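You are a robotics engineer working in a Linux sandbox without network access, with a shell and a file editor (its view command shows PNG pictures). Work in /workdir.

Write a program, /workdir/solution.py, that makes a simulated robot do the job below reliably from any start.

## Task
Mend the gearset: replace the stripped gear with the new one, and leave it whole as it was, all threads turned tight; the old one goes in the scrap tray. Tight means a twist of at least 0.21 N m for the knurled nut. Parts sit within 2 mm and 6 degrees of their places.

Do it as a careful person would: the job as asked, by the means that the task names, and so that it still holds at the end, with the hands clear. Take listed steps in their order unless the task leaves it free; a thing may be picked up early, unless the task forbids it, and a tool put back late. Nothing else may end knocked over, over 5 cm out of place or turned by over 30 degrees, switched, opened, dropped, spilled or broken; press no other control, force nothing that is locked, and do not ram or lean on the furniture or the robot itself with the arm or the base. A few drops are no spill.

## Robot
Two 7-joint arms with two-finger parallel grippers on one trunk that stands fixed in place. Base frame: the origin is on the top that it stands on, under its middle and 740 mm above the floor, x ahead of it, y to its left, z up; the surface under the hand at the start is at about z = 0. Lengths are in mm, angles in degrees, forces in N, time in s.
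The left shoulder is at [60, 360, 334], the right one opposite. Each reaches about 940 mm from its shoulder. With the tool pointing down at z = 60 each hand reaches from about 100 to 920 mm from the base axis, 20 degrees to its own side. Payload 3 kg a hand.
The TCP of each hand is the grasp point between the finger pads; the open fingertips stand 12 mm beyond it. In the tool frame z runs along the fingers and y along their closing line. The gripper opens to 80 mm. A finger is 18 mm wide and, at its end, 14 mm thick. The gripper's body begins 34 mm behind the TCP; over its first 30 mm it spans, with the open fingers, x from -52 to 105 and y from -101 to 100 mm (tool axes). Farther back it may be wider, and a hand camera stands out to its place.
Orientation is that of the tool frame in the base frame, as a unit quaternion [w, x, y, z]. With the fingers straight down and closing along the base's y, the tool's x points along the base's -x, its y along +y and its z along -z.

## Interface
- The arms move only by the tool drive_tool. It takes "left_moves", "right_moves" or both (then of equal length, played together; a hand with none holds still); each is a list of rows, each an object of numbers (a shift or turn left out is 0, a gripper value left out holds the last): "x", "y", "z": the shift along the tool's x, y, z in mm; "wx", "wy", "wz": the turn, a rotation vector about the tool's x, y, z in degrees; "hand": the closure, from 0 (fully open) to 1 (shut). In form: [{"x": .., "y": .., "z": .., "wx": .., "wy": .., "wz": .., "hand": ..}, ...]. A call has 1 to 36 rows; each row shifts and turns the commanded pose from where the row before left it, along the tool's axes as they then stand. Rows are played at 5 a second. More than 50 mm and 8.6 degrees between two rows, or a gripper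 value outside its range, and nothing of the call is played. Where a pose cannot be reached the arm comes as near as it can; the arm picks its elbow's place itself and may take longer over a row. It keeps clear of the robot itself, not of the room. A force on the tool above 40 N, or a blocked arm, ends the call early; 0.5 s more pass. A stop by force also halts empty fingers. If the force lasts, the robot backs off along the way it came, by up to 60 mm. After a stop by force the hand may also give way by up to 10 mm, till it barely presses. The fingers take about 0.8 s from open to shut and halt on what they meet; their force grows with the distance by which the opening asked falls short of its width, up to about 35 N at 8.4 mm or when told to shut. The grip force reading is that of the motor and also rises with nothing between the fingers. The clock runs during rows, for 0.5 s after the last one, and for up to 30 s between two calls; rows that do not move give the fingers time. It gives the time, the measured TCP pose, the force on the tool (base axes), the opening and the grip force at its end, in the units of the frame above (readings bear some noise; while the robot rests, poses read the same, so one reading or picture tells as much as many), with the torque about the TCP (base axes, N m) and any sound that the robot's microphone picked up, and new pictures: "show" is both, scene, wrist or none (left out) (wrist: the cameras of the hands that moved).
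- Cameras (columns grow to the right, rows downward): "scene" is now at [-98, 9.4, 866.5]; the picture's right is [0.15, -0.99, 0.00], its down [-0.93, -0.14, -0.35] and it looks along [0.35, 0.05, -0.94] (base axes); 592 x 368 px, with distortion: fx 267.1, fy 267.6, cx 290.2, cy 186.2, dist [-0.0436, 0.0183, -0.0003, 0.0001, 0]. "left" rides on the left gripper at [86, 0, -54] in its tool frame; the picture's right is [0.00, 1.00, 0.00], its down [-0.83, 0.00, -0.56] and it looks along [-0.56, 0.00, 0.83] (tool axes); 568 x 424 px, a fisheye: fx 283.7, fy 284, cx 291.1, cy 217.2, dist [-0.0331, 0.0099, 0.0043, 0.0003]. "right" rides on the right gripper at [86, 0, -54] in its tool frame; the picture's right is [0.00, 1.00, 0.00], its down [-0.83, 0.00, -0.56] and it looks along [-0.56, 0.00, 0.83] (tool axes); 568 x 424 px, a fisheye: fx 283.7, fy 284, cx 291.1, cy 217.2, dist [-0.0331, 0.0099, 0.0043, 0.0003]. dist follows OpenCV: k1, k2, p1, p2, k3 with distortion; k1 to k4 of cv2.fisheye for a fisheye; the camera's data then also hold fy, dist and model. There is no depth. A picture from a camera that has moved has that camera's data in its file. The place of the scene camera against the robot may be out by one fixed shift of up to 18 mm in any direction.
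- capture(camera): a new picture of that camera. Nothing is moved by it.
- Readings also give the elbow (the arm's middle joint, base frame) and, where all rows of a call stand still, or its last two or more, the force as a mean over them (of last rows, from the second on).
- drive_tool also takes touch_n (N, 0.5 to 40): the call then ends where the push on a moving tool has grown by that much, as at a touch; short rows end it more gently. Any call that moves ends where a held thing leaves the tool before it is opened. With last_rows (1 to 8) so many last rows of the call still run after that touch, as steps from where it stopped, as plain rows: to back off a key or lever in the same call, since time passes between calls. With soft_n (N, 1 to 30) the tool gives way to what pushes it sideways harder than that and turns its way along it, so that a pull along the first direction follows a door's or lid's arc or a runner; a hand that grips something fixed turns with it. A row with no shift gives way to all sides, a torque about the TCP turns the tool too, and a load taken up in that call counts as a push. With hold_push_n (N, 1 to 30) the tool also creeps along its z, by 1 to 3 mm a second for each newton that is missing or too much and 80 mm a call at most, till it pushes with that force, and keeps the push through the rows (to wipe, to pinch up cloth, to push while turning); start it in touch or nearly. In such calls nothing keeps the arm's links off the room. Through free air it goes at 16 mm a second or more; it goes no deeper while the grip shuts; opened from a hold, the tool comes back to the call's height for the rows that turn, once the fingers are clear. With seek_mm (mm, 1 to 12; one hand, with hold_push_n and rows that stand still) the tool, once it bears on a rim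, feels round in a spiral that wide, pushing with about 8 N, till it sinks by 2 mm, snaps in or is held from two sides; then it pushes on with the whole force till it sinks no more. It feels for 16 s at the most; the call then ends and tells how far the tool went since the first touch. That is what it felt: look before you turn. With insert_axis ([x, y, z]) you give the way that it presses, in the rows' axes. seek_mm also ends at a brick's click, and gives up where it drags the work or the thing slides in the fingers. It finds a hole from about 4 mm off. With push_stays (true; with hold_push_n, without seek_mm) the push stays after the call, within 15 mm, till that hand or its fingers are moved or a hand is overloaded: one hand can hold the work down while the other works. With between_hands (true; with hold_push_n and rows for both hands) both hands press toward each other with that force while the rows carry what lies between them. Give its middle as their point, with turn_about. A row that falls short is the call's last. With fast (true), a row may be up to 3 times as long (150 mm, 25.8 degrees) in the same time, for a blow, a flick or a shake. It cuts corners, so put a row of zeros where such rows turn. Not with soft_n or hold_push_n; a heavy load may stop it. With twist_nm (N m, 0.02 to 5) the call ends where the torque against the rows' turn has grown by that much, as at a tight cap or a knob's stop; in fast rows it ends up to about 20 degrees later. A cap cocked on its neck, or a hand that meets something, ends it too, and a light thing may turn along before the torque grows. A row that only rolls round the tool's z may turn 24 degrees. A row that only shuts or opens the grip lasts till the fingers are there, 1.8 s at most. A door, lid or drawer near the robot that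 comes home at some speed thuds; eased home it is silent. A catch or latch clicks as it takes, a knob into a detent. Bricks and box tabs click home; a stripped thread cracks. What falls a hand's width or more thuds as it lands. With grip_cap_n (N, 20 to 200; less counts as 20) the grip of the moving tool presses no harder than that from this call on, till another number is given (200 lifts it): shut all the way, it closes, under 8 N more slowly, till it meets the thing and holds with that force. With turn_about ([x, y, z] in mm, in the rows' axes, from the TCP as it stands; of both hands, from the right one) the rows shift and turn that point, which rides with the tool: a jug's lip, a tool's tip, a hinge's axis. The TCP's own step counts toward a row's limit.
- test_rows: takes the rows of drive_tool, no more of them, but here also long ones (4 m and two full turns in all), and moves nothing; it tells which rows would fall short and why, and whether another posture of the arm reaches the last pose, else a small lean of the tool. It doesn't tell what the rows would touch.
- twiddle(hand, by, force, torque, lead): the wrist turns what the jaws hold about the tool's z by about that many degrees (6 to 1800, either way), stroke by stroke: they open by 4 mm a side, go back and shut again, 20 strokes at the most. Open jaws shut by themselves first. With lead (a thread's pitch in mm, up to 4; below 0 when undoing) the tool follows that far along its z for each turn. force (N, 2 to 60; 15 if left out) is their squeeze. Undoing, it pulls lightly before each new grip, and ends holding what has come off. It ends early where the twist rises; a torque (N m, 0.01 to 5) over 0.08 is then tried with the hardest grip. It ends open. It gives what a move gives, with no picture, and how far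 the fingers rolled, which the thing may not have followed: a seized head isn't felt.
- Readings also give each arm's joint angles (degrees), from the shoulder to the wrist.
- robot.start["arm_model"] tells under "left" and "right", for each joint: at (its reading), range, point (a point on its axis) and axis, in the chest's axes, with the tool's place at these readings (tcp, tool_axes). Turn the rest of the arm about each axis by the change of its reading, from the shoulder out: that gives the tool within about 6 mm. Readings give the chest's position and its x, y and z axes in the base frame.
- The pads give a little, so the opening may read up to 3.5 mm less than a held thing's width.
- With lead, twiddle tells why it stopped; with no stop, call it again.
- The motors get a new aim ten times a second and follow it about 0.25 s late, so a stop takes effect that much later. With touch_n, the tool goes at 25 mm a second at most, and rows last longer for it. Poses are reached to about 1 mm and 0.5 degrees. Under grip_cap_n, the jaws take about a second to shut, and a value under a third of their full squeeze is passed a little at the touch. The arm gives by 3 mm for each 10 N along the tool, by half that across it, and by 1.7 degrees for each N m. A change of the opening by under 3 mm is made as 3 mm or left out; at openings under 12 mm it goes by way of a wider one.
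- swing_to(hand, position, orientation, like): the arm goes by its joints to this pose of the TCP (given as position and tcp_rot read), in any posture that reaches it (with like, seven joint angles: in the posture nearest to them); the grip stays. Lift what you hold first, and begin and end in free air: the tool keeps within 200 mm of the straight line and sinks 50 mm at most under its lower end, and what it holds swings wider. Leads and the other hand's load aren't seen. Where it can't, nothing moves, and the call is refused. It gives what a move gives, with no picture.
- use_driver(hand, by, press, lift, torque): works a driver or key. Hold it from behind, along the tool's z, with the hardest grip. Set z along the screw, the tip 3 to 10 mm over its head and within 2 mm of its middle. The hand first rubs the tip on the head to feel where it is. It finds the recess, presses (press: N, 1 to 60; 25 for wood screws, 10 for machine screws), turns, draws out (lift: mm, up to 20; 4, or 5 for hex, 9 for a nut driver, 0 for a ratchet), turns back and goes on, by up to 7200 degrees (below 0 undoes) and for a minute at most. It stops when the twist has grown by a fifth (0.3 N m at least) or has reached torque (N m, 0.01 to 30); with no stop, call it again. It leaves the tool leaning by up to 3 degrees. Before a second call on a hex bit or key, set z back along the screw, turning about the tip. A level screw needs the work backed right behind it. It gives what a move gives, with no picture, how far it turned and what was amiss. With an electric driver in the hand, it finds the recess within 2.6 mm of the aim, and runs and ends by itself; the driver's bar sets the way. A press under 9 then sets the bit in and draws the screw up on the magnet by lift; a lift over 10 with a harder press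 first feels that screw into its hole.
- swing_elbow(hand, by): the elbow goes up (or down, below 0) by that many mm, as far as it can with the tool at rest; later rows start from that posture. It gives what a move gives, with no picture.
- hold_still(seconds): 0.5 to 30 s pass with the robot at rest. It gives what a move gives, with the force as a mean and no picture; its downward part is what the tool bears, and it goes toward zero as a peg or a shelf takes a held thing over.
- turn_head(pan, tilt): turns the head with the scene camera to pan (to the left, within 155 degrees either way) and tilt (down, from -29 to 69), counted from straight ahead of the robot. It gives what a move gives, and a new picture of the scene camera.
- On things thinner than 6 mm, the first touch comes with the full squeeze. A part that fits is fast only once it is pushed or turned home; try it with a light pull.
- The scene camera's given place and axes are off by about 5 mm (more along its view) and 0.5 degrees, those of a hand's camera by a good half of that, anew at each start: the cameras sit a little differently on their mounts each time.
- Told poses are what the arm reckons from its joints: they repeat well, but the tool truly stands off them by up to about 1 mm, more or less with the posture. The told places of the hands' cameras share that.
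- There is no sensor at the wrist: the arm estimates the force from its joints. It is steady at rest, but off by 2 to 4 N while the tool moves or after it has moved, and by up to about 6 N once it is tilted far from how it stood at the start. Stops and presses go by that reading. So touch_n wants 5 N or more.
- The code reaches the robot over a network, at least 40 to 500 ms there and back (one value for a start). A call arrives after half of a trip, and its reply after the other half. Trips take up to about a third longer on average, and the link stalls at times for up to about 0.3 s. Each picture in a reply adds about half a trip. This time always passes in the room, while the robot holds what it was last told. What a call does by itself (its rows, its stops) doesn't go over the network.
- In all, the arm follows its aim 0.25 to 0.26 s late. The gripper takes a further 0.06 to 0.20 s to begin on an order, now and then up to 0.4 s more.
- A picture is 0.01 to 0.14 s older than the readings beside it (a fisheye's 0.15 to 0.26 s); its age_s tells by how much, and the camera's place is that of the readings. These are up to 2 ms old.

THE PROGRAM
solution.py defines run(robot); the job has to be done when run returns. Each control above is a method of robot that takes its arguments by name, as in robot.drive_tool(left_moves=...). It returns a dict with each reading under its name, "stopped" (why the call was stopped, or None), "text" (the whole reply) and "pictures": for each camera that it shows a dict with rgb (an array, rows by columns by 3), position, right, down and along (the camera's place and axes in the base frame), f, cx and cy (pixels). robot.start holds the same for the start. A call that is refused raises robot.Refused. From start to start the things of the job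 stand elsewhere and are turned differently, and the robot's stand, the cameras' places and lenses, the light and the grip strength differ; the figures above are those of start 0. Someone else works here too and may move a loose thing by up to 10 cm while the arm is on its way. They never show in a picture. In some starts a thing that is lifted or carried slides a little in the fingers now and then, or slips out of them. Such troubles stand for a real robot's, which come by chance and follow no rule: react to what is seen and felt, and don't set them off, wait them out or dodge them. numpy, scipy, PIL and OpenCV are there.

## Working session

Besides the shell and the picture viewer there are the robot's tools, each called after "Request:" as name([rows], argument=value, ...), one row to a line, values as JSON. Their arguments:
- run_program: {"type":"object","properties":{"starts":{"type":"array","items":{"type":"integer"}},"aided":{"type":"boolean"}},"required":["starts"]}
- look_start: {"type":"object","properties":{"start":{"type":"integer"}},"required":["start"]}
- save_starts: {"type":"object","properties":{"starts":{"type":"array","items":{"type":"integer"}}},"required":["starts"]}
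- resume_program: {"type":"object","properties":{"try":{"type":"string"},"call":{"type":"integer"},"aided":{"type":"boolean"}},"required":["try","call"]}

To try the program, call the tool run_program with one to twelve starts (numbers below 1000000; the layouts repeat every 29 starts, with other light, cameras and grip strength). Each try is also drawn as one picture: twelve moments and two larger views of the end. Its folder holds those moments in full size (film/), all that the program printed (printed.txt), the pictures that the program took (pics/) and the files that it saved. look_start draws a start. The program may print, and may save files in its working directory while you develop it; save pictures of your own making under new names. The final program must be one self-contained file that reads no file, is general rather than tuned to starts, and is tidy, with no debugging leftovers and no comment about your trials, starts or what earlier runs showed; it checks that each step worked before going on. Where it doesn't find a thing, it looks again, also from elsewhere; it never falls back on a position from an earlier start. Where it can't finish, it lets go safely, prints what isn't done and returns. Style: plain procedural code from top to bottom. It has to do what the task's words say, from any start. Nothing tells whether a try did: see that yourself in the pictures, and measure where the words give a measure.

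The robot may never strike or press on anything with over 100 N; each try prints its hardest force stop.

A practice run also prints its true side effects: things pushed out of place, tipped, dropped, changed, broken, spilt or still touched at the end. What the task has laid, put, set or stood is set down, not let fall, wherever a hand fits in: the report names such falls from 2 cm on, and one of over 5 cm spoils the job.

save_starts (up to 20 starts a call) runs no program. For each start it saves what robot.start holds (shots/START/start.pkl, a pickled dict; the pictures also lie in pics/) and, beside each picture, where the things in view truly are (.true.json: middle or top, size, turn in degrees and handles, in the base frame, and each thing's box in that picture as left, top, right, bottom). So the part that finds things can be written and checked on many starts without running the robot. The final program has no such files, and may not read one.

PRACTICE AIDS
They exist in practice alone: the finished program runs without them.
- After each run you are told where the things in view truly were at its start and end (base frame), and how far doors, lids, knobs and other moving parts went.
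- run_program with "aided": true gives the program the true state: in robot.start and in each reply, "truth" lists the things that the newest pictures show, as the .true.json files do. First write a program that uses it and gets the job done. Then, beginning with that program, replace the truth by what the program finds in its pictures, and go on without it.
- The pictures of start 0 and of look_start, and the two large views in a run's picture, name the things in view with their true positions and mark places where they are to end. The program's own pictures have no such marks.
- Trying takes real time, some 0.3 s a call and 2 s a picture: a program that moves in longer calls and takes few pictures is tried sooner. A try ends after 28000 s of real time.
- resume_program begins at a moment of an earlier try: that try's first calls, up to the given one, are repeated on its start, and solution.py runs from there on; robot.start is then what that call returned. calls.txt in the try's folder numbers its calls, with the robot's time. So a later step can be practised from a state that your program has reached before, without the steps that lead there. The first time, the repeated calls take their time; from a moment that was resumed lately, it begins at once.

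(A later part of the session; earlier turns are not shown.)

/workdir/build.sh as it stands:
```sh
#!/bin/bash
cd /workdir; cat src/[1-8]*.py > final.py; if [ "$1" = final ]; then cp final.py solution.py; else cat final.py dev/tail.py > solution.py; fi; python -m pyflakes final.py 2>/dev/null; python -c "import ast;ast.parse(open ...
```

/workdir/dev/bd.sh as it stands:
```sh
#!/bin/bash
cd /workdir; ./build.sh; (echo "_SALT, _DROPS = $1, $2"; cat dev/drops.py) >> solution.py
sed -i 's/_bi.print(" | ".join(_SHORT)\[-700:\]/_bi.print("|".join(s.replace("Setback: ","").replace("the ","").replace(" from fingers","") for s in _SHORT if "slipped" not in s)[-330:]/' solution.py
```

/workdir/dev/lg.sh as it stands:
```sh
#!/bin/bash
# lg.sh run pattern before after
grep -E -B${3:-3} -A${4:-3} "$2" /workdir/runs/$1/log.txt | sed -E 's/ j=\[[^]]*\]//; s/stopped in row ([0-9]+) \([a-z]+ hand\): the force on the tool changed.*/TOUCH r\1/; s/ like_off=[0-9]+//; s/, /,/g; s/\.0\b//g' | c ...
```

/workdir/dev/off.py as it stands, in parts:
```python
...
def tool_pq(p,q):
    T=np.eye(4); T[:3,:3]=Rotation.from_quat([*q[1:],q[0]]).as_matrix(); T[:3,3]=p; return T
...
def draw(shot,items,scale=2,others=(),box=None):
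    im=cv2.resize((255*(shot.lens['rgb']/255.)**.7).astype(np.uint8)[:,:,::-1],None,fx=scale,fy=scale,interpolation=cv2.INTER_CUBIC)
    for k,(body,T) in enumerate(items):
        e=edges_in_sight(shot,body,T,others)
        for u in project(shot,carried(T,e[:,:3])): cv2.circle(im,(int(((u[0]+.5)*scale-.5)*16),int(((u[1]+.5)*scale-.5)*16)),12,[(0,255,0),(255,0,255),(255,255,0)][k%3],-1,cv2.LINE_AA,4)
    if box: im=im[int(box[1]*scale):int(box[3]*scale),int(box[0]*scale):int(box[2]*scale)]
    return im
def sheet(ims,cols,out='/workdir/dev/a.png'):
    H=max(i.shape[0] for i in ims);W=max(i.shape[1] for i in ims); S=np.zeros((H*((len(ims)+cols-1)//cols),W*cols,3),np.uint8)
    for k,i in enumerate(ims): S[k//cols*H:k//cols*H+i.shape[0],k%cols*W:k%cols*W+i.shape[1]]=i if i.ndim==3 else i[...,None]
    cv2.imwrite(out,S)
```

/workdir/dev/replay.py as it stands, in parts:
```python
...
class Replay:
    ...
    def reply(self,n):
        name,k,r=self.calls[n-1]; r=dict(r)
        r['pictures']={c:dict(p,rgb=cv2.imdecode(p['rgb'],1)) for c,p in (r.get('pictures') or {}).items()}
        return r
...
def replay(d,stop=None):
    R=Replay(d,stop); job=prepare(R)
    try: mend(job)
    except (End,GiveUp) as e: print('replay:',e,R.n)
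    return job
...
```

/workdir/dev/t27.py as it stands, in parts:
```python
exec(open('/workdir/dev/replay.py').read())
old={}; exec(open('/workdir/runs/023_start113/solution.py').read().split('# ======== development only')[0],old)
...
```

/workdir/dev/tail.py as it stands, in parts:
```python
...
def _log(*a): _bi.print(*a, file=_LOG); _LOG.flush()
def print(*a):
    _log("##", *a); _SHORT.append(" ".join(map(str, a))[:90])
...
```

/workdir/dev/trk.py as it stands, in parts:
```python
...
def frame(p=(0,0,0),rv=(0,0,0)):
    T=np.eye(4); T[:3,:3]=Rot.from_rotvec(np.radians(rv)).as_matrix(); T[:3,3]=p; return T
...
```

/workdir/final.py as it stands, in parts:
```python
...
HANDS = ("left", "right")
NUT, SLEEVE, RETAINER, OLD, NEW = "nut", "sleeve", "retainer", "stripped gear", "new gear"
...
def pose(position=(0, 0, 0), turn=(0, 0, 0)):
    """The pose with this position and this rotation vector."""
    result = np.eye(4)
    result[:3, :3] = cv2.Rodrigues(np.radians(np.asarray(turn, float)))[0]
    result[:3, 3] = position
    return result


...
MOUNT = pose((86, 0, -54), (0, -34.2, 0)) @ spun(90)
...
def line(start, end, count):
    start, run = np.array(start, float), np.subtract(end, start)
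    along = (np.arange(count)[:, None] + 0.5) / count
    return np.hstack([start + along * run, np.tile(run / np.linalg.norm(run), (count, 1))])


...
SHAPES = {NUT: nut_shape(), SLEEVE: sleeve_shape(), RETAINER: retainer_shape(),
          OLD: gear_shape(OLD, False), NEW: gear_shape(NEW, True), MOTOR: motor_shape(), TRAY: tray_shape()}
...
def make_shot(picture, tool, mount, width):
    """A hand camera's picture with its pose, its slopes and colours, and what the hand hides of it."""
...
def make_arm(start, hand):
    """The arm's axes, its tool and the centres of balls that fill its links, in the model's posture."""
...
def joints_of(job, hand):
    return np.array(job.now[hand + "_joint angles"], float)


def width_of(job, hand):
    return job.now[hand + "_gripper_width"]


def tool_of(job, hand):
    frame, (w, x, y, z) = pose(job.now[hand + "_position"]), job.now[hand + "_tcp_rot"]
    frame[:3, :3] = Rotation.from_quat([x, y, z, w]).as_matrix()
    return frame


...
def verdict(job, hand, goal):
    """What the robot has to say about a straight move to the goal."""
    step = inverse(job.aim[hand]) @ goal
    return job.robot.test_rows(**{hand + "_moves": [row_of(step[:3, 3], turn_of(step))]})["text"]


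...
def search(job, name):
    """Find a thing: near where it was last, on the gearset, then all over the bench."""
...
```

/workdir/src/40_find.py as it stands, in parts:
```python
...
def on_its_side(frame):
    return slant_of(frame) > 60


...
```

```bash
cd /workdir && dev/lg.sh 023_start120 "did not close" 12 22 170 | grep -v "rank" | grep -v "best_fit new gear m=0.[0-2]" | head -30;  dev/lg.sh 023_start118 "is not where" 7 0 170; grep "inspect" runs/023_start118/log.txt | cut -c1-130; cat >> dev/drops.py <<'E'

_closing = closing_lines
def closing_lines(name, frame):
    lines = _closing(name, frame)
    if on_its_side(frame) and name not in _D:
        rough = [line for line in lines if abs(line[0] @ frame[:3, 2]) > 0.25 + 0.3 * (_SALT % 3) and line[2]]
        return rough
    return lines
_grip = grip
def grip(job, hand, name, frame):
    ok = _grip(job, hand, name, frame)
    if on_its_side(frame):
        _log("## SIDE GRIP", name, name not in _D, ok, width_of(job, hand), round(abs(tool_of(job, hand)[:3, 1] @ frame[:3, 2]), 2)); _D[name] = 1
    return ok
E
dev/bd.sh 31 3
```

```text
201 swing r t=437 p=[487.8,-377.5,413.6] w=68.8 F=[0,-2,-0]  
202 swing l t=440 p=[235.2,-116.5,182.8] w=70 F=[0,0,0]  
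203 swing l t=441 p=[156.3,-115.5,73.9] w=70 F=[1,0,-0]  
205 drive l t=443 p=[156.6,-115.8,73.6] w=70 F=[-0,0,-0] {'show': 'wrist'} 
   > best_fit new gear m=0.34 [165,-116.1,0.2] yaw -1.7 tilt 0 true None
   > best_fit new gear m=0.34 [165,-116.1,0.1] yaw -1.6 tilt 0 true None
206 drive l t=444 p=[165.4,-116.3,73.5] w=70 F=[-2,-1,-1]  
207 drive l t=447 p=[165,-116.1,38.3] w=70 F=[-1,-0,0] {'touch_n': 15} 
208 drive l t=449 p=[165.2,-116.3,13.3] w=70 F=[-1,-1,1] {'touch_n': 10} 
209 drive l t=450 p=[165.3,-116.3,13.5] w=0 F=[-1,-0,1]  
210 drive l t=452 p=[165.3,-116.3,13.4] w=69.5 F=[-1,-1,1]  
211 drive l t=454 p=[165.2,-115.9,73.3] w=69.5 F=[-1,0,-0]  
## Setback: the fingers did not close on the new gear
212 drive r t=457 p=[487.6,-377.2,413.1] w=79.8 F=[1,-2,0]  
213 swing l t=459 p=[165.8,-115.5,122] w=69.5 F=[1,0,-1]  
214 swing l t=462 p=[490.3,375.6,397.2] w=69.5 F=[0,-2,-3]  
215 swing r t=465 p=[179.3,-87.9,111.9] w=79.8 F=[3,1,-1]  
217 drive r t=467 p=[179.3,-87.9,111.9] w=79.8 F=[3,1,-1] {'show': 'wrist'} 
218 drive r t=469 p=[179.3,-87.9,111.9] w=79.8 F=[3,1,-1]  
219 swing r t=475 p=[214,-33.7,211.8] w=79.8 F=[1,0,-1]  
221 drive r t=476 p=[214,-33.6,211.8] w=79.8 F=[1,0,-1] {'show': 'wrist'} 
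   > best_fit set m=0.48 [98.7,-182.6,-2] yaw 0.3 tilt 2.9 true None
   > best_fit new gear m=0.70 [98.4,-182.8,-1.5] yaw -6.6 tilt 1.6 true None
   > best_fit new gear m=0.70 [98.4,-182.8,-1.5] yaw -6.6 tilt 1.6 true None
   > best_fit set m=0.43 [97.2,-183.5,-2.2] yaw 150 tilt 0.9 true None
   > best_fit new gear m=0.70 [98.2,-182.8,-1.6] yaw 143.4 tilt 1.6 true None
   > best_fit new gear m=0.70 [98.3,-182.8,-1.5] yaw 143.4 tilt 1.6 true None
   > best_fit set m=0.11 [104.7,-178.1,16.9] yaw -85.7 tilt 37.1 true None
   > best_fit set m=0.08 [104.2,-176.7,16] yaw -57.7 tilt 64.5 true None
204 drive l t=385 p=[159.9,57.3,122.1] w=68.8 F=[-1,-0,-2]  
205 swing r t=388 p=[493.7,-370.3,368.8] w=80 F=[1,-0,0]  
206 swing l t=389 p=[160.5,57.5,172.1] w=68.8 F=[-1,-0,-1]  
207 swing l t=393 p=[79.6,-76.4,74.6] w=68.8 F=[0,1,-0]  
209 drive l t=394 p=[79.6,-76.4,74.6] w=68.8 F=[1,1,-0] {'show': 'wrist'} 
   > best_fit new gear m=0.00 [80.1,-76.5,-0] yaw 1.5 tilt 0 true None
   > best_fit new gear m=0.00 [79.6,-75.7,0] yaw -3.9 tilt 0 true None
## Setback: the new gear is not where it was
   > inspect new gear at [80.0, -76.0, 0.0] False None true None
   > inspect new gear at [11.0, -133.0, -0.0] True [10.0, -132.4, -0.1] yaw 5.9 tilt 0.0 true None
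1932 final.py
```

```bash
cd /workdir && python - <<'E'
exec(open('dev/replay.py').read())
import re
L=open('runs/023_start120/log.txt').read(); m=re.search(r'calibrate left (\[.*?\]) (\[.*?\])',L); mount=MOUNT@pose(eval(m[1]),eval(m[2]))
R=Replay('023_start120'); r=R.reply(205); shot=make_shot(r['pictures']['left'],tool_of(SimpleNamespace(now=r),'left'),mount,70)
cv2.imwrite('dev/a.png',draw(shot,[(SHAPES[NEW],pose((165,-116.1,0.1),(0,0,-1.6)))],2,box=(120,60,460,330)))
E
```

```text
(no output)
```

View /workdir/dev/a.png

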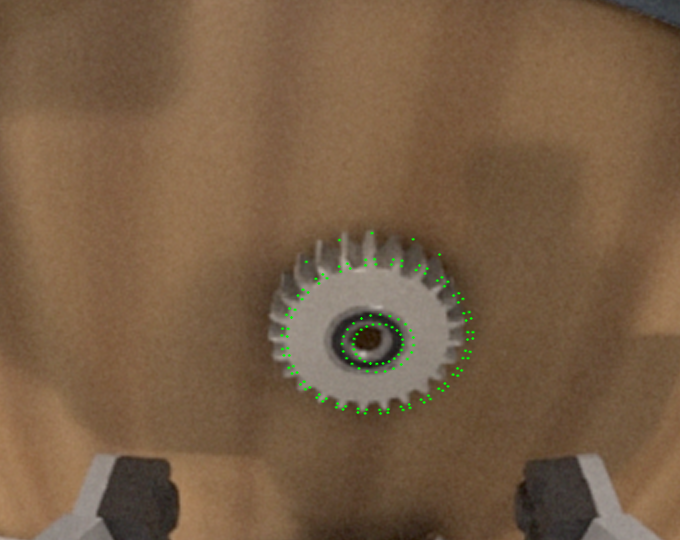

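Request:
run_program(starts=[67,68,69,70,71,72,73,74,75,76,78,84], aided=true)

```text
start 67: the program ran to its end; ended at 1844 s after 733 calls; force stops 0; side effects: none; picture: runs/024_start67/film.png
truly, at the start (base frame, mm): new gear middle [310.0, -232.0, 7.0], turned 115.0 degrees; planet gear middle [263.0, -71.0, 72.0], turned -90.0 degrees; planet gear middle [263.0, -9.0, 72.0], turned -90.0 degrees; retainer plate middle [236.0, -40.0, 87.0], turned -90.0 degrees; knurled nut middle [245.0, -40.0, 117.0], turned -90.0 degrees; stripped gear middle [209.0, -40.0, 72.0], turned -90.0 degrees; scrap top [320.0, 188.0, 4.0], turned -111.0 degrees; lid middle [690.0, 320.0, 153.0], turned -90.0 degrees; gear leaflet middle [520.0, -168.0, 133.0], turned -71.0 degrees; lubricant can middle [690.0, 320.0, 81.0], turned -90.0 degrees; yellow parts bin middle [620.0, -510.0, 63.0], turned -87.0 degrees
truly, at the end (base frame, mm): new gear middle [209.0, -40.0, 72.0], turned 180.0 degrees; planet gear middle [263.0, -71.0, 72.0], turned -90.0 degrees; planet gear middle [263.0, -9.0, 72.0], turned -91.0 degrees; retainer plate middle [236.0, -40.0, 87.0], turned -90.0 degrees; spacer sleeve middle [318.0, -25.0, 10.0], turned -127.0 degrees; knurled nut middle [401.0, 129.0, 7.0], turned -43.0 degrees; stripped gear middle [325.0, 185.0, 11.0], turned -135.0 degrees; scrap top [320.0, 188.0, 4.0], turned -111.0 degrees; lid middle [690.0, 320.0, 153.0], turned -90.0 degrees; gear leaflet middle [520.0, -168.0, 133.0], turned -71.0 degrees; lubricant can middle [690.0, 320.0, 81.0], turned -90.0 degrees
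nd gets at sleeve|no hand gets at sleeve|no hand gets at sleeve|no hand gets at sleeve|no hand gets at sleeve|no hand gets at sleeve|no hand gets at sleeve|no hand gets at sleeve|no hand gets at sleeve|no hand gets at sleeve|no hand gets at sleeve|Stopped, as sleeve could not be brought to its place. Not done: put on sleeve, put cpu 806

start 68: the program ran to its end; ended at 1164 s after 473 calls; force stops 0; side effects: none; picture: runs/024_start68/film.png
truly, at the start (base frame, mm): new gear middle [399.0, -200.0, 7.0], turned 101.0 degrees; planet gear middle [263.0, -71.0, 72.0], turned -90.0 degrees; planet gear middle [263.0, -9.0, 72.0], turned -90.0 degrees; retainer plate middle [236.0, -40.0, 87.0], turned -90.0 degrees; spacer sleeve middle [245.0, -40.0, 103.0], turned -90.0 degrees; knurled nut middle [245.0, -40.0, 117.0], turned -90.0 degrees; stripped gear middle [209.0, -40.0, 72.0], turned -90.0 degrees; scrap top [130.0, 166.0, 4.0], turned -80.0 degrees; lid middle [690.0, 320.0, 153.0], turned -90.0 degrees; gear leaflet middle [439.0, 71.0, 133.0], turned -82.0 degrees; yellow parts bin middle [620.0, -510.0, 63.0], turned -87.0 degrees; lubricant can middle [690.0, 320.0, 81.0], turned -90.0 degrees; enamel mug middle [235.0, -410.0, 40.0], turned -177.0 degrees
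truly, at the end (base frame, mm): new gear middle [209.0, -40.0, 72.0], turned -74.0 degrees; planet gear middle [263.0, -71.0, 72.0], turned -88.0 degrees; planet gear middle [263.0, -9.0, 72.0], turned -90.0 degrees; retainer plate middle [236.0, -40.0, 87.0], turned -90.0 degrees; spacer sleeve middle [245.0, -40.0, 103.0], turned -104.0 degrees; knurled nut middle [245.0, -40.0, 117.0], turned 106.0 degrees; stripped gear middle [130.0, 166.0, 11.0], turned -105.0 degrees; scrap top [130.0, 166.0, 4.0], turned -80.0 degrees; lid middle [690.0, 320.0, 153.0], turned -90.0 degrees; lubricant can middle [690.0, 320.0, 81.0], turned -90.0 degrees; yellow parts bin middle [620.0, -510.0, 63.0], turned -87.0 degrees
DROP new gear|DROP new gear|DROP new gear|The gearset is mended. cpu 320

start 69: the program ran to its end; ended at 1110 s after 457 calls; force stops 0; side effects: none; picture: runs/024_start69/film.png
truly, at the start (base frame, mm): new gear middle [356.0, 27.0, 7.0], turned 154.0 degrees; planet gear middle [263.0, -71.0, 72.0], turned -90.0 degrees; planet gear middle [263.0, -9.0, 72.0], turned -90.0 degrees; retainer plate middle [236.0, -40.0, 87.0], turned -90.0 degrees; spacer sleeve middle [245.0, -40.0, 103.0], turned -90.0 degrees; knurled nut middle [245.0, -40.0, 117.0], turned -90.0 degrees; stripped gear middle [209.0, -40.0, 72.0], turned -90.0 degrees; scrap top [210.0, 193.0, 4.0], turned -83.0 degrees; gear leaflet middle [525.0, 39.0, 133.0], turned -86.0 degrees; lid middle [690.0, 320.0, 153.0], turned -90.0 degrees; lubricant can middle [690.0, 320.0, 81.0], turned -90.0 degrees
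truly, at the end (base frame, mm): new gear middle [208.0, -40.0, 72.0], turned -15.0 degrees; planet gear middle [263.0, -71.0, 72.0], turned -90.0 degrees; planet gear middle [263.0, -9.0, 72.0], turned -90.0 degrees; retainer plate middle [236.0, -40.0, 87.0], turned -90.0 degrees; spacer sleeve middle [245.0, -40.0, 103.0], turned -135.0 degrees; knurled nut middle [245.0, -40.0, 117.0], turned -124.0 degrees; stripped gear middle [210.0, 193.0, 11.0], turned -75.0 degrees; scrap top [210.0, 193.0, 4.0], turned -83.0 degrees; lid middle [690.0, 320.0, 153.0], turned -90.0 degrees; lubricant can middle [690.0, 320.0, 81.0], turned -90.0 degrees; yellow parts bin middle [620.0, -510.0, 63.0], turned -87.0 degrees
DROP sleeve|DROP sleeve|fingers did not close on sleeve|DROP sleeve|The gearset is mended. cpu 265

start 70: the program ran to its end; ended at 1155 s after 438 calls; force stops 0; side effects: none; picture: runs/024_start70/film.png
truly, at the start (base frame, mm): new gear middle [45.0, -207.0, 7.0], turned 152.0 degrees; planet gear middle [263.0, -171.0, 72.0], turned -90.0 degrees; planet gear middle [263.0, -108.0, 72.0], turned -90.0 degrees; retainer plate middle [236.0, -140.0, 87.0], turned -90.0 degrees; spacer sleeve middle [245.0, -140.0, 103.0], turned -90.0 degrees; knurled nut middle [245.0, -140.0, 117.0], turned -90.0 degrees; stripped gear middle [209.0, -140.0, 72.0], turned -90.0 degrees; scrap top [160.0, 38.0, 4.0], turned -78.0 degrees; gear leaflet middle [512.0, -172.0, 133.0], turned -96.0 degrees; enamel mug middle [235.0, -510.0, 40.0], turned -177.0 degrees; lid middle [690.0, 220.0, 153.0], turned -90.0 degrees; yellow parts bin middle [620.0, -610.0, 63.0], turned -87.0 degrees
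truly, at the end (base frame, mm): new gear middle [209.0, -140.0, 72.0], turned 31.0 degrees; planet gear middle [263.0, -171.0, 72.0], turned -89.0 degrees; planet gear middle [263.0, -108.0, 72.0], turned -89.0 degrees; retainer plate middle [236.0, -140.0, 87.0], turned -90.0 degrees; spacer sleeve middle [245.0, -140.0, 103.0], turned 126.0 degrees; knurled nut middle [245.0, -140.0, 117.0], turned -113.0 degrees; stripped gear middle [160.0, 38.0, 11.0], turned -105.0 degrees; scrap top [160.0, 38.0, 4.0], turned -78.0 degrees; lid middle [690.0, 220.0, 153.0], turned -90.0 degrees; gear leaflet middle [512.0, -172.0, 133.0], turned -96.0 degrees
DROP sleeve|DROP retainer|DROP retainer|no hand gets at sleeve|The gearset is mended. cpu 318

start 71: the program ran to its end; ended at 1259 s after 493 calls; force stops 0; side effects: none; picture: runs/024_start71/film.png
truly, at the start (base frame, mm): new gear middle [39.0, -87.0, 7.0], turned -10.0 degrees; planet gear middle [213.0, -21.0, 72.0], turned -90.0 degrees; planet gear middle [213.0, 41.0, 72.0], turned -90.0 degrees; retainer plate middle [186.0, 10.0, 87.0], turned -90.0 degrees; spacer sleeve middle [195.0, 10.0, 103.0], turned -90.0 degrees; knurled nut middle [195.0, 10.0, 117.0], turned -90.0 degrees; stripped gear middle [159.0, 10.0, 72.0], turned -90.0 degrees; scrap top [190.0, 228.0, 4.0], turned -106.0 degrees; lid middle [640.0, 370.0, 153.0], turned -90.0 degrees; lubricant can middle [640.0, 370.0, 81.0], turned -90.0 degrees; gear leaflet middle [377.0, -13.0, 133.0], turned -90.0 degrees
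truly, at the end (base frame, mm): new gear middle [159.0, 10.0, 72.0], turned -46.0 degrees; planet gear middle [213.0, -21.0, 72.0], turned -91.0 degrees; planet gear middle [213.0, 41.0, 72.0], turned -90.0 degrees; retainer plate middle [200.0, 18.0, 87.0], turned 150.0 degrees; spacer sleeve middle [195.0, 10.0, 103.0], turned -85.0 degrees; knurled nut middle [195.0, 10.0, 117.0], turned 158.0 degrees; stripped gear middle [193.0, 227.0, 11.0], turned 148.0 degrees; scrap top [190.0, 228.0, 4.0], turned -106.0 degrees; lid middle [640.0, 370.0, 153.0], turned -90.0 degrees; lubricant can middle [640.0, 370.0, 81.0], turned -90.0 degrees; yellow parts bin middle [572.0, -458.0, 63.0], turned -87.0 degrees
DROP retainer|DROP stripped gear|DROP new gear|The gearset is mended. cpu 370

start 72: the program ran to its end; ended at 685 s after 273 calls; force stops 0; side effects: none; picture: runs/024_start72/film.png
truly, at the start (base frame, mm): new gear middle [120.0, -52.0, 7.0], turned 43.0 degrees; planet gear middle [263.0, -21.0, 72.0], turned -90.0 degrees; planet gear middle [263.0, 41.0, 72.0], turned -90.0 degrees; retainer plate middle [236.0, 10.0, 87.0], turned -90.0 degrees; knurled nut middle [245.0, 10.0, 117.0], turned -90.0 degrees; stripped gear middle [209.0, 10.0, 72.0], turned -90.0 degrees; scrap top [118.0, 135.0, 4.0], turned -117.0 degrees; lid middle [690.0, 370.0, 153.0], turned -90.0 degrees; lubricant can middle [690.0, 370.0, 81.0], turned -90.0 degrees; gear leaflet middle [521.0, -108.0, 133.0], turned -101.0 degrees
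truly, at the end (base frame, mm): new gear middle [209.0, 10.0, 72.0], turned 61.0 degrees; planet gear middle [263.0, -22.0, 72.0], turned -91.0 degrees; planet gear middle [263.0, 42.0, 72.0], turned -89.0 degrees; retainer plate middle [384.0, 59.0, 8.0], turned -30.0 degrees; spacer sleeve middle [360.0, 131.0, 8.0], turned -90.0 degrees; knurled nut middle [299.0, 170.0, 7.0], turned -86.0 degrees; stripped gear middle [117.0, 136.0, 11.0], turned -90.0 degrees; scrap top [118.0, 135.0, 4.0], turned -117.0 degrees; lid middle [690.0, 370.0, 153.0], turned -90.0 degrees; yellow parts bin middle [620.0, -460.0, 63.0], turned -87.0 degrees; lubricant can middle [690.0, 370.0, 81.0], turned -90.0 degrees
DROP retainer|Stopped, as hands cannot meet to turn retainer over. Not done: put on retainer cpu 227

start 73: the program ran to its end; ended at 1489 s after 489 calls; force stops 0; side effects: none; picture: runs/024_start73/film.png
truly, at the start (base frame, mm): new gear middle [252.0, -193.0, 7.0], turned -94.0 degrees; planet gear middle [263.0, 29.0, 72.0], turned -90.0 degrees; planet gear middle [263.0, 91.0, 72.0], turned -90.0 degrees; retainer plate middle [236.0, 60.0, 87.0], turned -90.0 degrees; knurled nut middle [245.0, 60.0, 117.0], turned -90.0 degrees; stripped gear middle [209.0, 60.0, 72.0], turned -90.0 degrees; scrap top [211.0, 239.0, 4.0], turned -98.0 degrees; lid middle [690.0, 420.0, 153.0], turned -90.0 degrees; lubricant can middle [690.0, 420.0, 81.0], turned -90.0 degrees; gear leaflet middle [427.0, -30.0, 133.0], turned -90.0 degrees; yellow parts bin middle [620.0, -410.0, 63.0], turned -87.0 degrees
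truly, at the end (base frame, mm): new gear middle [208.0, 60.0, 72.0], turned 135.0 degrees; planet gear middle [263.0, 29.0, 72.0], turned -90.0 degrees; planet gear middle [263.0, 91.0, 72.0], turned -90.0 degrees; retainer plate middle [236.0, 60.0, 87.0], turned -90.0 degrees; spacer sleeve middle [314.0, 149.0, 10.0], turned -78.0 degrees; knurled nut middle [289.0, 217.0, 7.0], turned 89.0 degrees; stripped gear middle [211.0, 239.0, 11.0], turned -120.0 degrees; scrap top [211.0, 239.0, 4.0], turned -98.0 degrees; lid middle [690.0, 420.0, 153.0], turned -90.0 degrees; yellow parts bin middle [620.0, -410.0, 63.0], turned -87.0 degrees
nd gets at sleeve|no hand gets at sleeve|no hand gets at sleeve|no hand gets at sleeve|no hand gets at sleeve|no hand gets at sleeve|no hand gets at sleeve|no hand gets at sleeve|no hand gets at sleeve|no hand gets at sleeve|no hand gets at sleeve|Stopped, as sleeve could not be brought to its place. Not done: put on sleeve, put cpu 597

start 74: the program ran to its end; ended at 879 s after 384 calls; force stops 0; side effects: none; picture: runs/024_start74/film.png
truly, at the start (base frame, mm): new gear middle [80.0, -72.0, 7.0], turned -66.0 degrees; planet gear middle [263.0, -71.0, 72.0], turned -90.0 degrees; planet gear middle [263.0, -9.0, 72.0], turned -90.0 degrees; retainer plate middle [236.0, -40.0, 87.0], turned -90.0 degrees; spacer sleeve middle [245.0, -40.0, 103.0], turned -90.0 degrees; knurled nut middle [245.0, -40.0, 117.0], turned -90.0 degrees; stripped gear middle [209.0, -40.0, 72.0], turned -90.0 degrees; scrap top [168.0, 144.0, 4.0], turned -87.0 degrees; lid middle [690.0, 320.0, 153.0], turned -90.0 degrees; lubricant can middle [690.0, 320.0, 81.0], turned -90.0 degrees; gear leaflet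 middle [479.0, -31.0, 133.0], turned -90.0 degrees
truly, at the end (base frame, mm): new gear middle [209.0, -40.0, 72.0], turned -30.0 degrees; planet gear middle [263.0, -71.0, 72.0], turned -89.0 degrees; planet gear middle [263.0, -9.0, 72.0], turned -90.0 degrees; retainer plate middle [236.0, -40.0, 87.0], turned -90.0 degrees; spacer sleeve middle [245.0, -40.0, 103.0], turned -140.0 degrees; knurled nut middle [245.0, -40.0, 117.0], turned -151.0 degrees; stripped gear middle [169.0, 144.0, 11.0], turned -60.0 degrees; scrap top [168.0, 144.0, 4.0], turned -87.0 degrees; lid middle [690.0, 320.0, 153.0], turned -90.0 degrees; lubricant can middle [690.0, 320.0, 81.0], turned -90.0 degrees; yellow parts bin middle [620.0, -510.0, 63.0], turned -87.0 degrees
DROP nut|DROP sleeve|DROP nut|The gearset is mended. cpu 204

start 75: the program ran to its end; ended at 1769 s after 881 calls; force stops 0; side effects: gs gear worn was dropped, not set down; picture: runs/024_start75/film.png
truly, at the start (base frame, mm): new gear middle [95.0, -120.0, 7.0], turned 27.0 degrees; planet gear middle [213.0, -21.0, 72.0], turned -90.0 degrees; planet gear middle [213.0, 41.0, 72.0], turned -90.0 degrees; retainer plate middle [186.0, 10.0, 87.0], turned -90.0 degrees; spacer sleeve middle [195.0, 10.0, 103.0], turned -90.0 degrees; knurled nut middle [195.0, 10.0, 117.0], turned -90.0 degrees; stripped gear middle [159.0, 10.0, 72.0], turned -90.0 degrees; scrap top [90.0, 196.0, 4.0], turned -58.0 degrees; lid middle [640.0, 370.0, 153.0], turned -90.0 degrees; lubricant can middle [640.0, 370.0, 81.0], turned -90.0 degrees; yellow parts bin middle [572.0, -458.0, 63.0], turned -87.0 degrees
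truly, at the end (base frame, mm): new gear middle [95.0, -120.0, 7.0], turned 27.0 degrees; planet gear middle [213.0, -21.0, 72.0], turned -90.0 degrees; planet gear middle [213.0, 41.0, 72.0], turned -90.0 degrees; retainer plate middle [291.0, 230.0, 8.0], turned -90.0 degrees; stripped gear middle [-36.0, 94.0, 7.0], turned 135.0 degrees; scrap tray middle [90.0, 196.0, 14.0], turned -58.0 degrees; lid middle [640.0, 370.0, 153.0], turned -90.0 degrees; lubricant can middle [640.0, 370.0, 81.0], turned -90.0 degrees
ear|stripped gear is not where it was|no hand gets at stripped gear|no hand gets at stripped gear|no hand gets at stripped gear|no hand gets at stripped gear|no hand gets at stripped gear|no hand gets at stripped gear|no hand gets at stripped gear|Stopped, as stripped gear could not be brought to its place. Not done: scrap strip cpu 779

start 76: the program ran to its end; ended at 983 s after 411 calls; force stops 0; side effects: none; picture: runs/024_start76/film.png
truly, at the start (base frame, mm): new gear middle [257.0, -165.0, 7.0], turned -42.0 degrees; planet gear middle [263.0, -21.0, 72.0], turned -90.0 degrees; planet gear middle [263.0, 41.0, 72.0], turned -90.0 degrees; retainer plate middle [236.0, 10.0, 87.0], turned -90.0 degrees; spacer sleeve middle [245.0, 10.0, 103.0], turned -90.0 degrees; knurled nut middle [245.0, 10.0, 117.0], turned -90.0 degrees; stripped gear middle [209.0, 10.0, 72.0], turned -90.0 degrees; scrap top [118.0, 161.0, 4.0], turned -71.0 degrees; lid middle [690.0, 370.0, 153.0], turned -90.0 degrees; gear leaflet middle [519.0, -79.0, 133.0], turned -101.0 degrees; lubricant can middle [690.0, 370.0, 81.0], turned -90.0 degrees
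truly, at the end (base frame, mm): new gear middle [209.0, 10.0, 72.0], turned -149.0 degrees; planet gear middle [263.0, -21.0, 72.0], turned -90.0 degrees; planet gear middle [263.0, 41.0, 72.0], turned -90.0 degrees; retainer plate middle [236.0, 10.0, 87.0], turned -90.0 degrees; spacer sleeve middle [245.0, 10.0, 103.0], turned -61.0 degrees; knurled nut middle [245.0, 10.0, 117.0], turned -106.0 degrees; stripped gear middle [120.0, 161.0, 11.0], turned 135.0 degrees; scrap top [118.0, 161.0, 4.0], turned -71.0 degrees; lid middle [690.0, 370.0, 153.0], turned -90.0 degrees; lubricant can middle [690.0, 370.0, 81.0], turned -90.0 degrees; yellow parts bin middle [620.0, -460.0, 63.0], turned -87.0 degrees
DROP retainer|DROP sleeve|DROP sleeve|The gearset is mended. cpu 271

start 78: the program ran to its end; ended at 1058 s after 420 calls; force stops 0; side effects: none; picture: runs/024_start78/film.png
truly, at the start (base frame, mm): new gear middle [294.0, -178.0, 7.0], turned -54.0 degrees; planet gear middle [263.0, -21.0, 72.0], turned -90.0 degrees; planet gear middle [263.0, 42.0, 72.0], turned -90.0 degrees; retainer plate middle [236.0, 10.0, 87.0], turned -90.0 degrees; spacer sleeve middle [245.0, 10.0, 103.0], turned -90.0 degrees; knurled nut middle [245.0, 10.0, 117.0], turned -90.0 degrees; stripped gear middle [209.0, 10.0, 72.0], turned -90.0 degrees; scrap top [114.0, 177.0, 4.0], turned -73.0 degrees; gear leaflet middle [523.0, -82.0, 133.0], turned -99.0 degrees; lid middle [690.0, 370.0, 153.0], turned -90.0 degrees; lubricant can middle [690.0, 370.0, 81.0], turned -90.0 degrees; yellow parts bin middle [620.0, -460.0, 63.0], turned -87.0 degrees
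truly, at the end (base frame, mm): new gear middle [209.0, 10.0, 72.0], turned 135.0 degrees; planet gear middle [263.0, -21.0, 72.0], turned -90.0 degrees; planet gear middle [263.0, 42.0, 72.0], turned -90.0 degrees; retainer plate middle [236.0, 10.0, 87.0], turned -90.0 degrees; spacer sleeve middle [245.0, 10.0, 103.0], turned -89.0 degrees; knurled nut middle [245.0, 10.0, 117.0], turned -120.0 degrees; stripped gear middle [115.0, 178.0, 11.0], turned -120.0 degrees; scrap top [114.0, 177.0, 4.0], turned -73.0 degrees; lid middle [690.0, 370.0, 153.0], turned -90.0 degrees; lubricant can middle [690.0, 370.0, 81.0], turned -90.0 degrees; yellow parts bin middle [620.0, -460.0, 63.0], turned -87.0 degrees
DROP sleeve|fingers did not close on new gear|DROP retainer|DROP nut|The gearset is mended. cpu 283

start 84: the program ran to its end; ended at 1140 s after 340 calls; force stops 0; side effects: none; picture: runs/024_start84/film.png
truly, at the start (base frame, mm): new gear middle [325.0, -280.0, 7.0], turned -14.0 degrees; planet gear middle [263.0, -171.0, 72.0], turned -90.0 degrees; planet gear middle [263.0, -108.0, 72.0], turned -90.0 degrees; retainer plate middle [236.0, -140.0, 87.0], turned -90.0 degrees; spacer sleeve middle [245.0, -140.0, 103.0], turned -90.0 degrees; knurled nut middle [245.0, -140.0, 117.0], turned -90.0 degrees; stripped gear middle [209.0, -140.0, 72.0], turned -90.0 degrees; scrap top [272.0, 78.0, 4.0], turned -80.0 degrees; yellow parts bin middle [620.0, -610.0, 63.0], turned -87.0 degrees; gear leaflet middle [511.0, -202.0, 133.0], turned -92.0 degrees; lid middle [690.0, 220.0, 153.0], turned -90.0 degrees; enamel mug middle [235.0, -510.0, 40.0], turned -177.0 degrees; lubricant can middle [690.0, 220.0, 81.0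], turned -90.0 degrees
truly, at the end (base frame, mm): new gear middle [325.0, -280.0, 7.0], turned -14.0 degrees; planet gear middle [263.0, -171.0, 72.0], turned -90.0 degrees; planet gear middle [263.0, -108.0, 72.0], turned -90.0 degrees; retainer plate middle [236.0, -140.0, 87.0], turned -90.0 degrees; spacer sleeve middle [245.0, -140.0, 103.0], turned -90.0 degrees; knurled nut middle [33.0, -75.0, 17.0], turned -125.0 degrees; stripped gear middle [209.0, -140.0, 72.0], turned -90.0 degrees; scrap top [272.0, 78.0, 4.0], turned -80.0 degrees; lid middle [690.0, 220.0, 153.0], turned -90.0 degrees; gear leaflet middle [511.0, -202.0, 133.0], turned -92.0 degrees
DROP nut|Stopped, as nut was not found. Not done: take off nut, take off sleeve, take o cpu 527
```

```bash
cd /workdir && grep -h "SIDE GRIP" runs/024_*/log.txt; dev/lg.sh 024_start72 "Stopped, as" 22 0 250 | grep -v best_fit; for s in 67 73 75 84; do echo == $s; grep -E "DROP|inspect" runs/024_start$s/log.txt | sed -E 's/, /,/g; s/\.0\b//g' | cut -c1-150 | head -9; done
```

```text
## SIDE GRIP sleeve True True 24.8 0.59
## SIDE GRIP sleeve False True 15.9 0.9
## SIDE GRIP sleeve False True 20.0 0.0
## SIDE GRIP sleeve False True 20.0 0.01
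241 drive r t=609 p=[411.2,-3.9,16.8] w=57.9 F=[1,0,2]  
242 drive r t=612 p=[410.9,-3.4,76.7] w=57.9 F=[1,1,-1] in=[4,-6,8]/180  
   > rank right 864->342 cost 34 at [280,60,220]
   > rank left 684->105 cost 101 at [355,79,274]
243 drive l t=617 p=[475.7,379.7,461.8] w=45 F=[-0,1,-0] in=[4,-6,9]/180  
244 swing r t=630 p=[411.1,-83.3,126.7] w=57.9 F=[1,1,-2] in=[4,-6,8]/180  
245 swing_to REFUSED it found no way there; nothing moved
246 swing r t=632 p=[411.6,-82.9,186.5] w=57.9 F=[-0,1,-1] in=[4,-5,9]/180  
247 swing_to REFUSED it found no way there; nothing moved
248 swing_to REFUSED it found no way there; nothing moved
249 drive l t=634 p=[475.7,379.7,461.8] w=45 F=[-1,1,-0] in=[4,-5,9]/180  
250 swing_to REFUSED it found no way there; nothing moved
251 swing_to REFUSED it found no way there; nothing moved
252 swing_to REFUSED it found no way there; nothing moved
253 drive l t=641 p=[475.7,379.7,461.8] w=45 F=[-1,1,-0] in=[4,-5,9]/180  
254 swing_to REFUSED it found no way there; nothing moved
255 swing_to REFUSED it found no way there; nothing moved
256 swing_to REFUSED it found no way there; nothing moved
257 drive l t=648 p=[475.7,379.7,461.8] w=45 F=[-0,1,-0] in=[4,-5,9]/180  
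258 swing_to REFUSED it found no way there; nothing moved
259 swing_to REFUSED it found no way there; nothing moved
260 swing_to REFUSED it found no way there; nothing moved
## Stopped,as the hands cannot meet to turn the retainer over. Not done: put on the retainer,put on the sleeve,put on the nut
== 67
## DROP sleeve [261,-29,153]
   > inspect sleeve at [329,32,0] True [313.1,-22.7,6.6] yaw 54.1 tilt 89.2 true ([318,-25,10],-127,90)
## DROP retainer [246,-13,159]
   > inspect retainer at [244,40,0] True [245.6,-1,77.9] yaw 0.3 tilt 2.3 true ([236,-1,86],-90,3)
## DROP retainer [406,116,112]
   > inspect retainer at [454,189,0] False None true ([413,109,20],-63,15)
   > inspect retainer at [420,114,12] True [419.6,114.1,11.7] yaw 28.6 tilt 14.6 true ([413,109,20],-63,15)
   > inspect sleeve at [313,-23,0] True [311.7,-20.3,10.3] yaw 53.9 tilt 88.9 true ([318,-25,10],-127,90)
   > inspect sleeve at [312,-20,0] True [311.7,-20.3,10.1] yaw 53.8 tilt 87.9 true ([318,-25,10],-127,90)
== 73
## DROP nut [280,202,151]
   > inspect nut at [331,276,0] False None true ([289,217,7],89,0)
   > inspect nut at [289,217,-0] True [288.4,217,0.3] yaw -0 tilt 0 true ([289,217,7],89,0)
## DROP sleeve [297,188,150]
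   > inspect sleeve at [333,271,0] False None true ([314,149,10],-78,90)
   > inspect sleeve at [320,150,9] True [305.6,147,10.1] yaw 102.1 tilt 90.3 true ([314,149,10],-78,90)
## DROP retainer [360,290,124]
   > inspect retainer at [360,290,0] True [360.2,290.8,0.2] yaw 29.7 tilt 0 true ([353,286,8],-60,0)
   > inspect sleeve at [306,147,0] True [305.9,146.9,9.8] yaw 102 tilt 88.9 true ([314,149,10],-78,90)
== 75
## DROP stripped gear [157,26,150]
   > inspect stripped gear at [133,105,0] False None true ([-27,78,7],134,180)
   > inspect stripped gear at [244,84,0] False None true ([-27,78,7],134,180)
   > inspect stripped gear at [195,10,60] False None true ([-27,78,7],134,180)
   > inspect stripped gear at [259,138,6] False None true ([-27,78,7],134,180)
   > inspect stripped gear at [264,144,0] False None true ([-27,78,7],134,180)
   > inspect stripped gear at [-36,80,0] True [-25.5,77.1,-4.5] yaw 0.7 tilt 3.3 true ([-27,78,7],134,180)
   > inspect stripped gear at [-26,77,0] True [-25.3,78.9,-6.8] yaw -88.5 tilt 11.4 true ([-27,78,7],134,180)
   > inspect stripped gear at [-25,79,0] True [-26.7,77.5,-7] yaw 1 tilt 5.3 true ([-27,78,7],134,180)
== 84
## DROP nut [237,-124,150]
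   > inspect nut at [197,-47,0] False None true ([33,-75,17],-125,90)
   > inspect nut at [289,-72,-5] False None true ([33,-75,17],-125,90)
   > inspect nut at [28,-72,0] False None true ([33,-75,17],-125,90)
   > inspect nut at [210,-108,64] False None true ([33,-75,17],-125,90)
   > inspect nut at [244,-139,60] False None true ([33,-75,17],-125,90)
   > inspect nut at [287,-76,21] False None true ([33,-75,17],-125,90)
   > inspect nut at [292,-204,0] False None true ([33,-75,17],-125,90)
   > inspect nut at [240,600,0] False None true ([33,-75,17],-125,90)
```

```bash
cd /workdir && python - <<'E'
exec(open('dev/replay.py').read())
R=Replay('024_start72'); arm=make_arm(R.start,'right'); print(arm.limits.T)
for n in range(242,261):
    nm,k,r=R.calls[n-1]
    if nm=='swing_to':
        T=tool_pq(k['position'],k['orientation']); print(n,k['hand'][0],np.round(k['position']),T[:3,2].round(1),np.round(k['like']),'REF' if isinstance(r,tuple) else np.round(r['right_joint angles']))
    elif n==242: print(np.round(r['right_joint angles']))
E
grep -h "REFUSED" runs/02[1-4]_*/log.txt | sed -E 's/^[0-9]+ //' | cut -c1-120 | sort | uniq -c; for d in runs/02[0-4]_*; do grep -A12 -E "rank \w+ 864->" $d/log.txt | grep -E "swing|864" | sed -E 's/ F=.*j=/ j=/; s/, /,/g; s/ in=.*//' | cut -c1-110 | head -4; done | head -40
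```

```text
[[-164.  -99. -164.    6. -164.  -33. -209.]
 [ 164.   99.  164.  174.  164.  179.  119.]]
[ 97.  29. -45. 138.   6.  20.  82.]
244 r [411. -83. 127.] [ 0.3 -0.2 -1. ] [113.  16. -69. 151.  -9.  19.  84.] [113.  16. -69. 151.  -8.  20.  84.]
245 r [340.  60. 280.] [0. 1. 0.] [133. -96. -99. 160.  -4. -24. -97.] REF
246 r [411. -83. 187.] [ 0.3 -0.2 -1. ] [ 153.   12. -110.  150.  -12.   30.   85.] [ 150.   13. -107.  150.   -9.   29.   83.]
247 r [420.  60. 330.] [-0.  1.  0.] [132. -91. -90. 150.   1. -12. -92.] REF
248 r [340. 140. 280.] [-0.  1. -0.] [151. -96. -97. 149.  -6. -30. -94.] REF
250 r [340.  60. 220.] [0. 1. 0.] [ 138.  -46. -101.  148.  116.   42.   85.] REF
251 r [340.  60. 270.] [ 0.  1. -0.] [130. -43. -89. 149. 118.  39.  91.] REF
252 r [340. 140. 220.] [ 0.  1. -0.] [ 156.  -48. -107.  137.  125.   40.   81.] REF
254 r [340.  60. 220.] [0. 1. 0.] [ 138.  -46. -101.  148.  116.   42.   85.] REF
255 r [340.  60. 270.] [ 0.  1. -0.] [130. -43. -89. 149. 118.  39.  91.] REF
256 r [340. 140. 220.] [ 0.  1. -0.] [ 156.  -48. -107.  137.  125.   40.   81.] REF
258 r [340.  60. 330.] [-0.  1. -0.] [134. -91. -90. 161.   1. -25. -92.] REF
259 r [420.  60. 330.] [-0.  1.  0.] [132. -91. -90. 150.   1. -12. -92.] REF
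260 r [340. 140. 280.] [-0.  1. -0.] [151. -96. -97. 149.  -6. -30. -94.] REF
    104 swing_to REFUSED it found no way there; nothing moved
   > rank right 864->409 cost 40 at [340.0,0.0,220.0] j=[135.0,-36.0,-109.0,146.0,73.0,61.0,71.0]
377 swing r t=689 p=[411.8,33.5,76.2] w=57.8 j=[48,22,0,131,0,26,60] like_off=0
378 swing r t=694 p=[339.7,0.2,270.0] w=57.8 j=[123,-30,-96,147,76,63,-103] like_off=2
379 swing r t=695 p=[339.7,0.1,220.3] w=57.8 j=[133,-37,-108,146,71,58,-108] like_off=2
   > rank left 864->416 cost 37 at [280.0,-60.0,220.0] j=[135.0,-72.0,-98.0,150.0,61.0,22.0,-105.0]
306 swing r t=621 p=[481.7,-379.9,441.0] w=68.8 j=[52,-18,-54,111,1,100,-1] like_off=4
308 swing l t=630 p=[362.0,-27.6,76.3] w=57.8 j=[47,18,4,138,-3,22,-172] like_off=1
309 swing_to REFUSED it found no way there; nothing moved
   > rank left 864->324 cost 42 at [340.0,60.0,220.0] j=[-22.0,13.0,38.0,149.0,78.0,86.0,-68.0]
318 swing l t=705 p=[339.8,60.7,279.8] w=58.0 j=[64,-18,-44,165,104,69,-157] like_off=1  
319 swing r t=708 p=[325.4,-39.2,329.5] w=45.0 j=[96,-56,-54,169,39,3,0] like_off=0  
326 swing l t=724 p=[480.8,380.5,441.7] w=76.0 j=[53,-18,-54,111,1,100,-1] like_off=3  
   > rank left 864->216 cost 61 at [220.0,-60.0,340.0] j=[128.0,-67.0,-73.0,157.0,81.0,17.0,-58.0]
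362 swing l t=886 p=[339.7,-60.1,390.1] w=57.4 j=[134,-89,-75,159,22,-24,-99] like_off=3
363 swing l t=887 p=[340.2,-59.9,340.0] w=57.4 j=[134,-93,-86,160,11,-25,-99] like_off=8
364 swing r t=890 p=[355.7,-155.4,394.7] w=45.1 j=[29,-47,-15,162,56,57,-12] like_off=0
   > rank right 864->342 cost 34 at [280.0,60.0,220.0] j=[135.0,-72.0,-98.0,150.0,61.0,22.0,75.0]
244 swing r t=630 p=[411.1,-83.3,126.7] w=57.9 j=[113,15,-69,150,-8,19,84] like_off=1
245 swing_to REFUSED it found no way there; nothing moved
246 swing r t=632 p=[411.6,-82.9,186.5] w=57.9 j=[150,13,-107,150,-9,29,82] like_off=3
```

```bash
cd /workdir && grep -n "swing_to" runs/024_start72/calls.txt | tail -22 | head -8 | cut -c1-150; python - <<'E'
exec(open('dev/replay.py').read())
R=Replay('024_start72')
reqs=[R.calls[n-1][1] for n in (245,250,252,258)]
src=open('final.py').read()
src+='''
REQS=%r
def run(robot):
    job = SimpleNamespace(robot=robot, now=robot.start, held={})
    job.aim = {h: tool_of(job, h) for h in HANDS}
    print(joints_of(job,"right"), joints_of(job,"left"))
    for k in REQS:
        goal = pose(k["position"]); w,x,y,z = k["orientation"]; goal[:3,:3] = Rotation.from_quat([x,y,z,w]).as_matrix()
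        print(np.round(k["position"]), np.round(k["like"]), verdict(job, "right", goal)[:420])
    for k in REQS:
        try:
            r = robot.swing_to(hand="right", position=k["position"], orientation=k["orientation"]); print("free swing ok", r["right_joint angles"]); break
        except robot.Refused as e: print("free swing", e)
''' % reqs
open('solution.py','w').write(src)
E
```

```text
171:171 403.2 s swing_to
172:172 409.7 s swing_to
176:176 417.8 s swing_to
180:180 425.5 s swing_to
184:184 462.3 s swing_to
188:188 469.5 s swing_to
192:192 504.9 s swing_to
193:193 511.3 s swing_to
```

```bash
cd /workdir && grep -E " (630|631|632|633)\.[0-9] s" runs/024_start72/calls.txt; tail -14 runs/024_start72/calls.txt | head -5
```

```text
245 632.4 s swing_to
248 647.7 s drive_tool
249 657.1 s drive_tool
250 658.2 s drive_tool
251 663.8 s swing_to
252 664.2 s test_rows
```

Request:
resume_program(try="024_start72", call=245)

```text
start 72: the program ran to its end; ended at 640 s after 6 calls; force stops 0; side effects: gs plate is still touched; picture: runs/025_start72/film.png
truly, at the start (base frame, mm): new gear middle [120.0, -52.0, 7.0], turned 43.0 degrees; planet gear middle [263.0, -21.0, 72.0], turned -90.0 degrees; planet gear middle [263.0, 41.0, 72.0], turned -90.0 degrees; retainer plate middle [236.0, 10.0, 87.0], turned -90.0 degrees; knurled nut middle [245.0, 10.0, 117.0], turned -90.0 degrees; stripped gear middle [209.0, 10.0, 72.0], turned -90.0 degrees; scrap top [118.0, 135.0, 4.0], turned -117.0 degrees; lid middle [690.0, 370.0, 153.0], turned -90.0 degrees; lubricant can middle [690.0, 370.0, 81.0], turned -90.0 degrees; gear leaflet middle [521.0, -108.0, 133.0], turned -101.0 degrees
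truly, at the end (base frame, mm): new gear middle [209.0, 10.0, 72.0], turned 61.0 degrees; planet gear middle [263.0, -22.0, 72.0], turned -91.0 degrees; planet gear middle [263.0, 42.0, 72.0], turned -89.0 degrees; retainer plate middle [343.0, 69.0, 226.0], turned 162.0 degrees; spacer sleeve middle [360.0, 131.0, 8.0], turned -90.0 degrees; knurled nut middle [299.0, 170.0, 7.0], turned -86.0 degrees; stripped gear middle [117.0, 136.0, 11.0], turned -90.0 degrees; scrap top [118.0, 135.0, 4.0], turned -117.0 degrees; gear leaflet middle [521.0, -108.0, 133.0], turned -101.0 degrees; scrap tray middle [118.0, 135.0, 14.0], turned -117.0 degrees; lid middle [690.0, 370.0, 153.0], turned -90.0 degrees; lubricant can middle [690.0, 370.0, 81.0], turned -90.0 degrees
[ 150.8   13.2 -107.3  150.2   -9.2   29.6   82.5] [ 47.2 -20.4 -47.  112.   -0.2  99.9   0.4]
[340.  60. 280.] [133. -96. -99. 160.  -4. -24. -97.] every row is in reach
[340.  60. 220.] [ 138.  -46. -101.  148.  116.   42.   85.] every row is in reach
[340. 140. 220.] [ 156.  -48. -107.  137.  125.   40.   81.] every row is in reach
[340.  60. 330.] [134. -91. -90. 161.   1. -25. -92.] every row is in reach
free swing it found no way there; nothing moved
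free swing ok [18.1, 8.3, 21.4, 152.0, 126.8, 75.2, 104.3]
```

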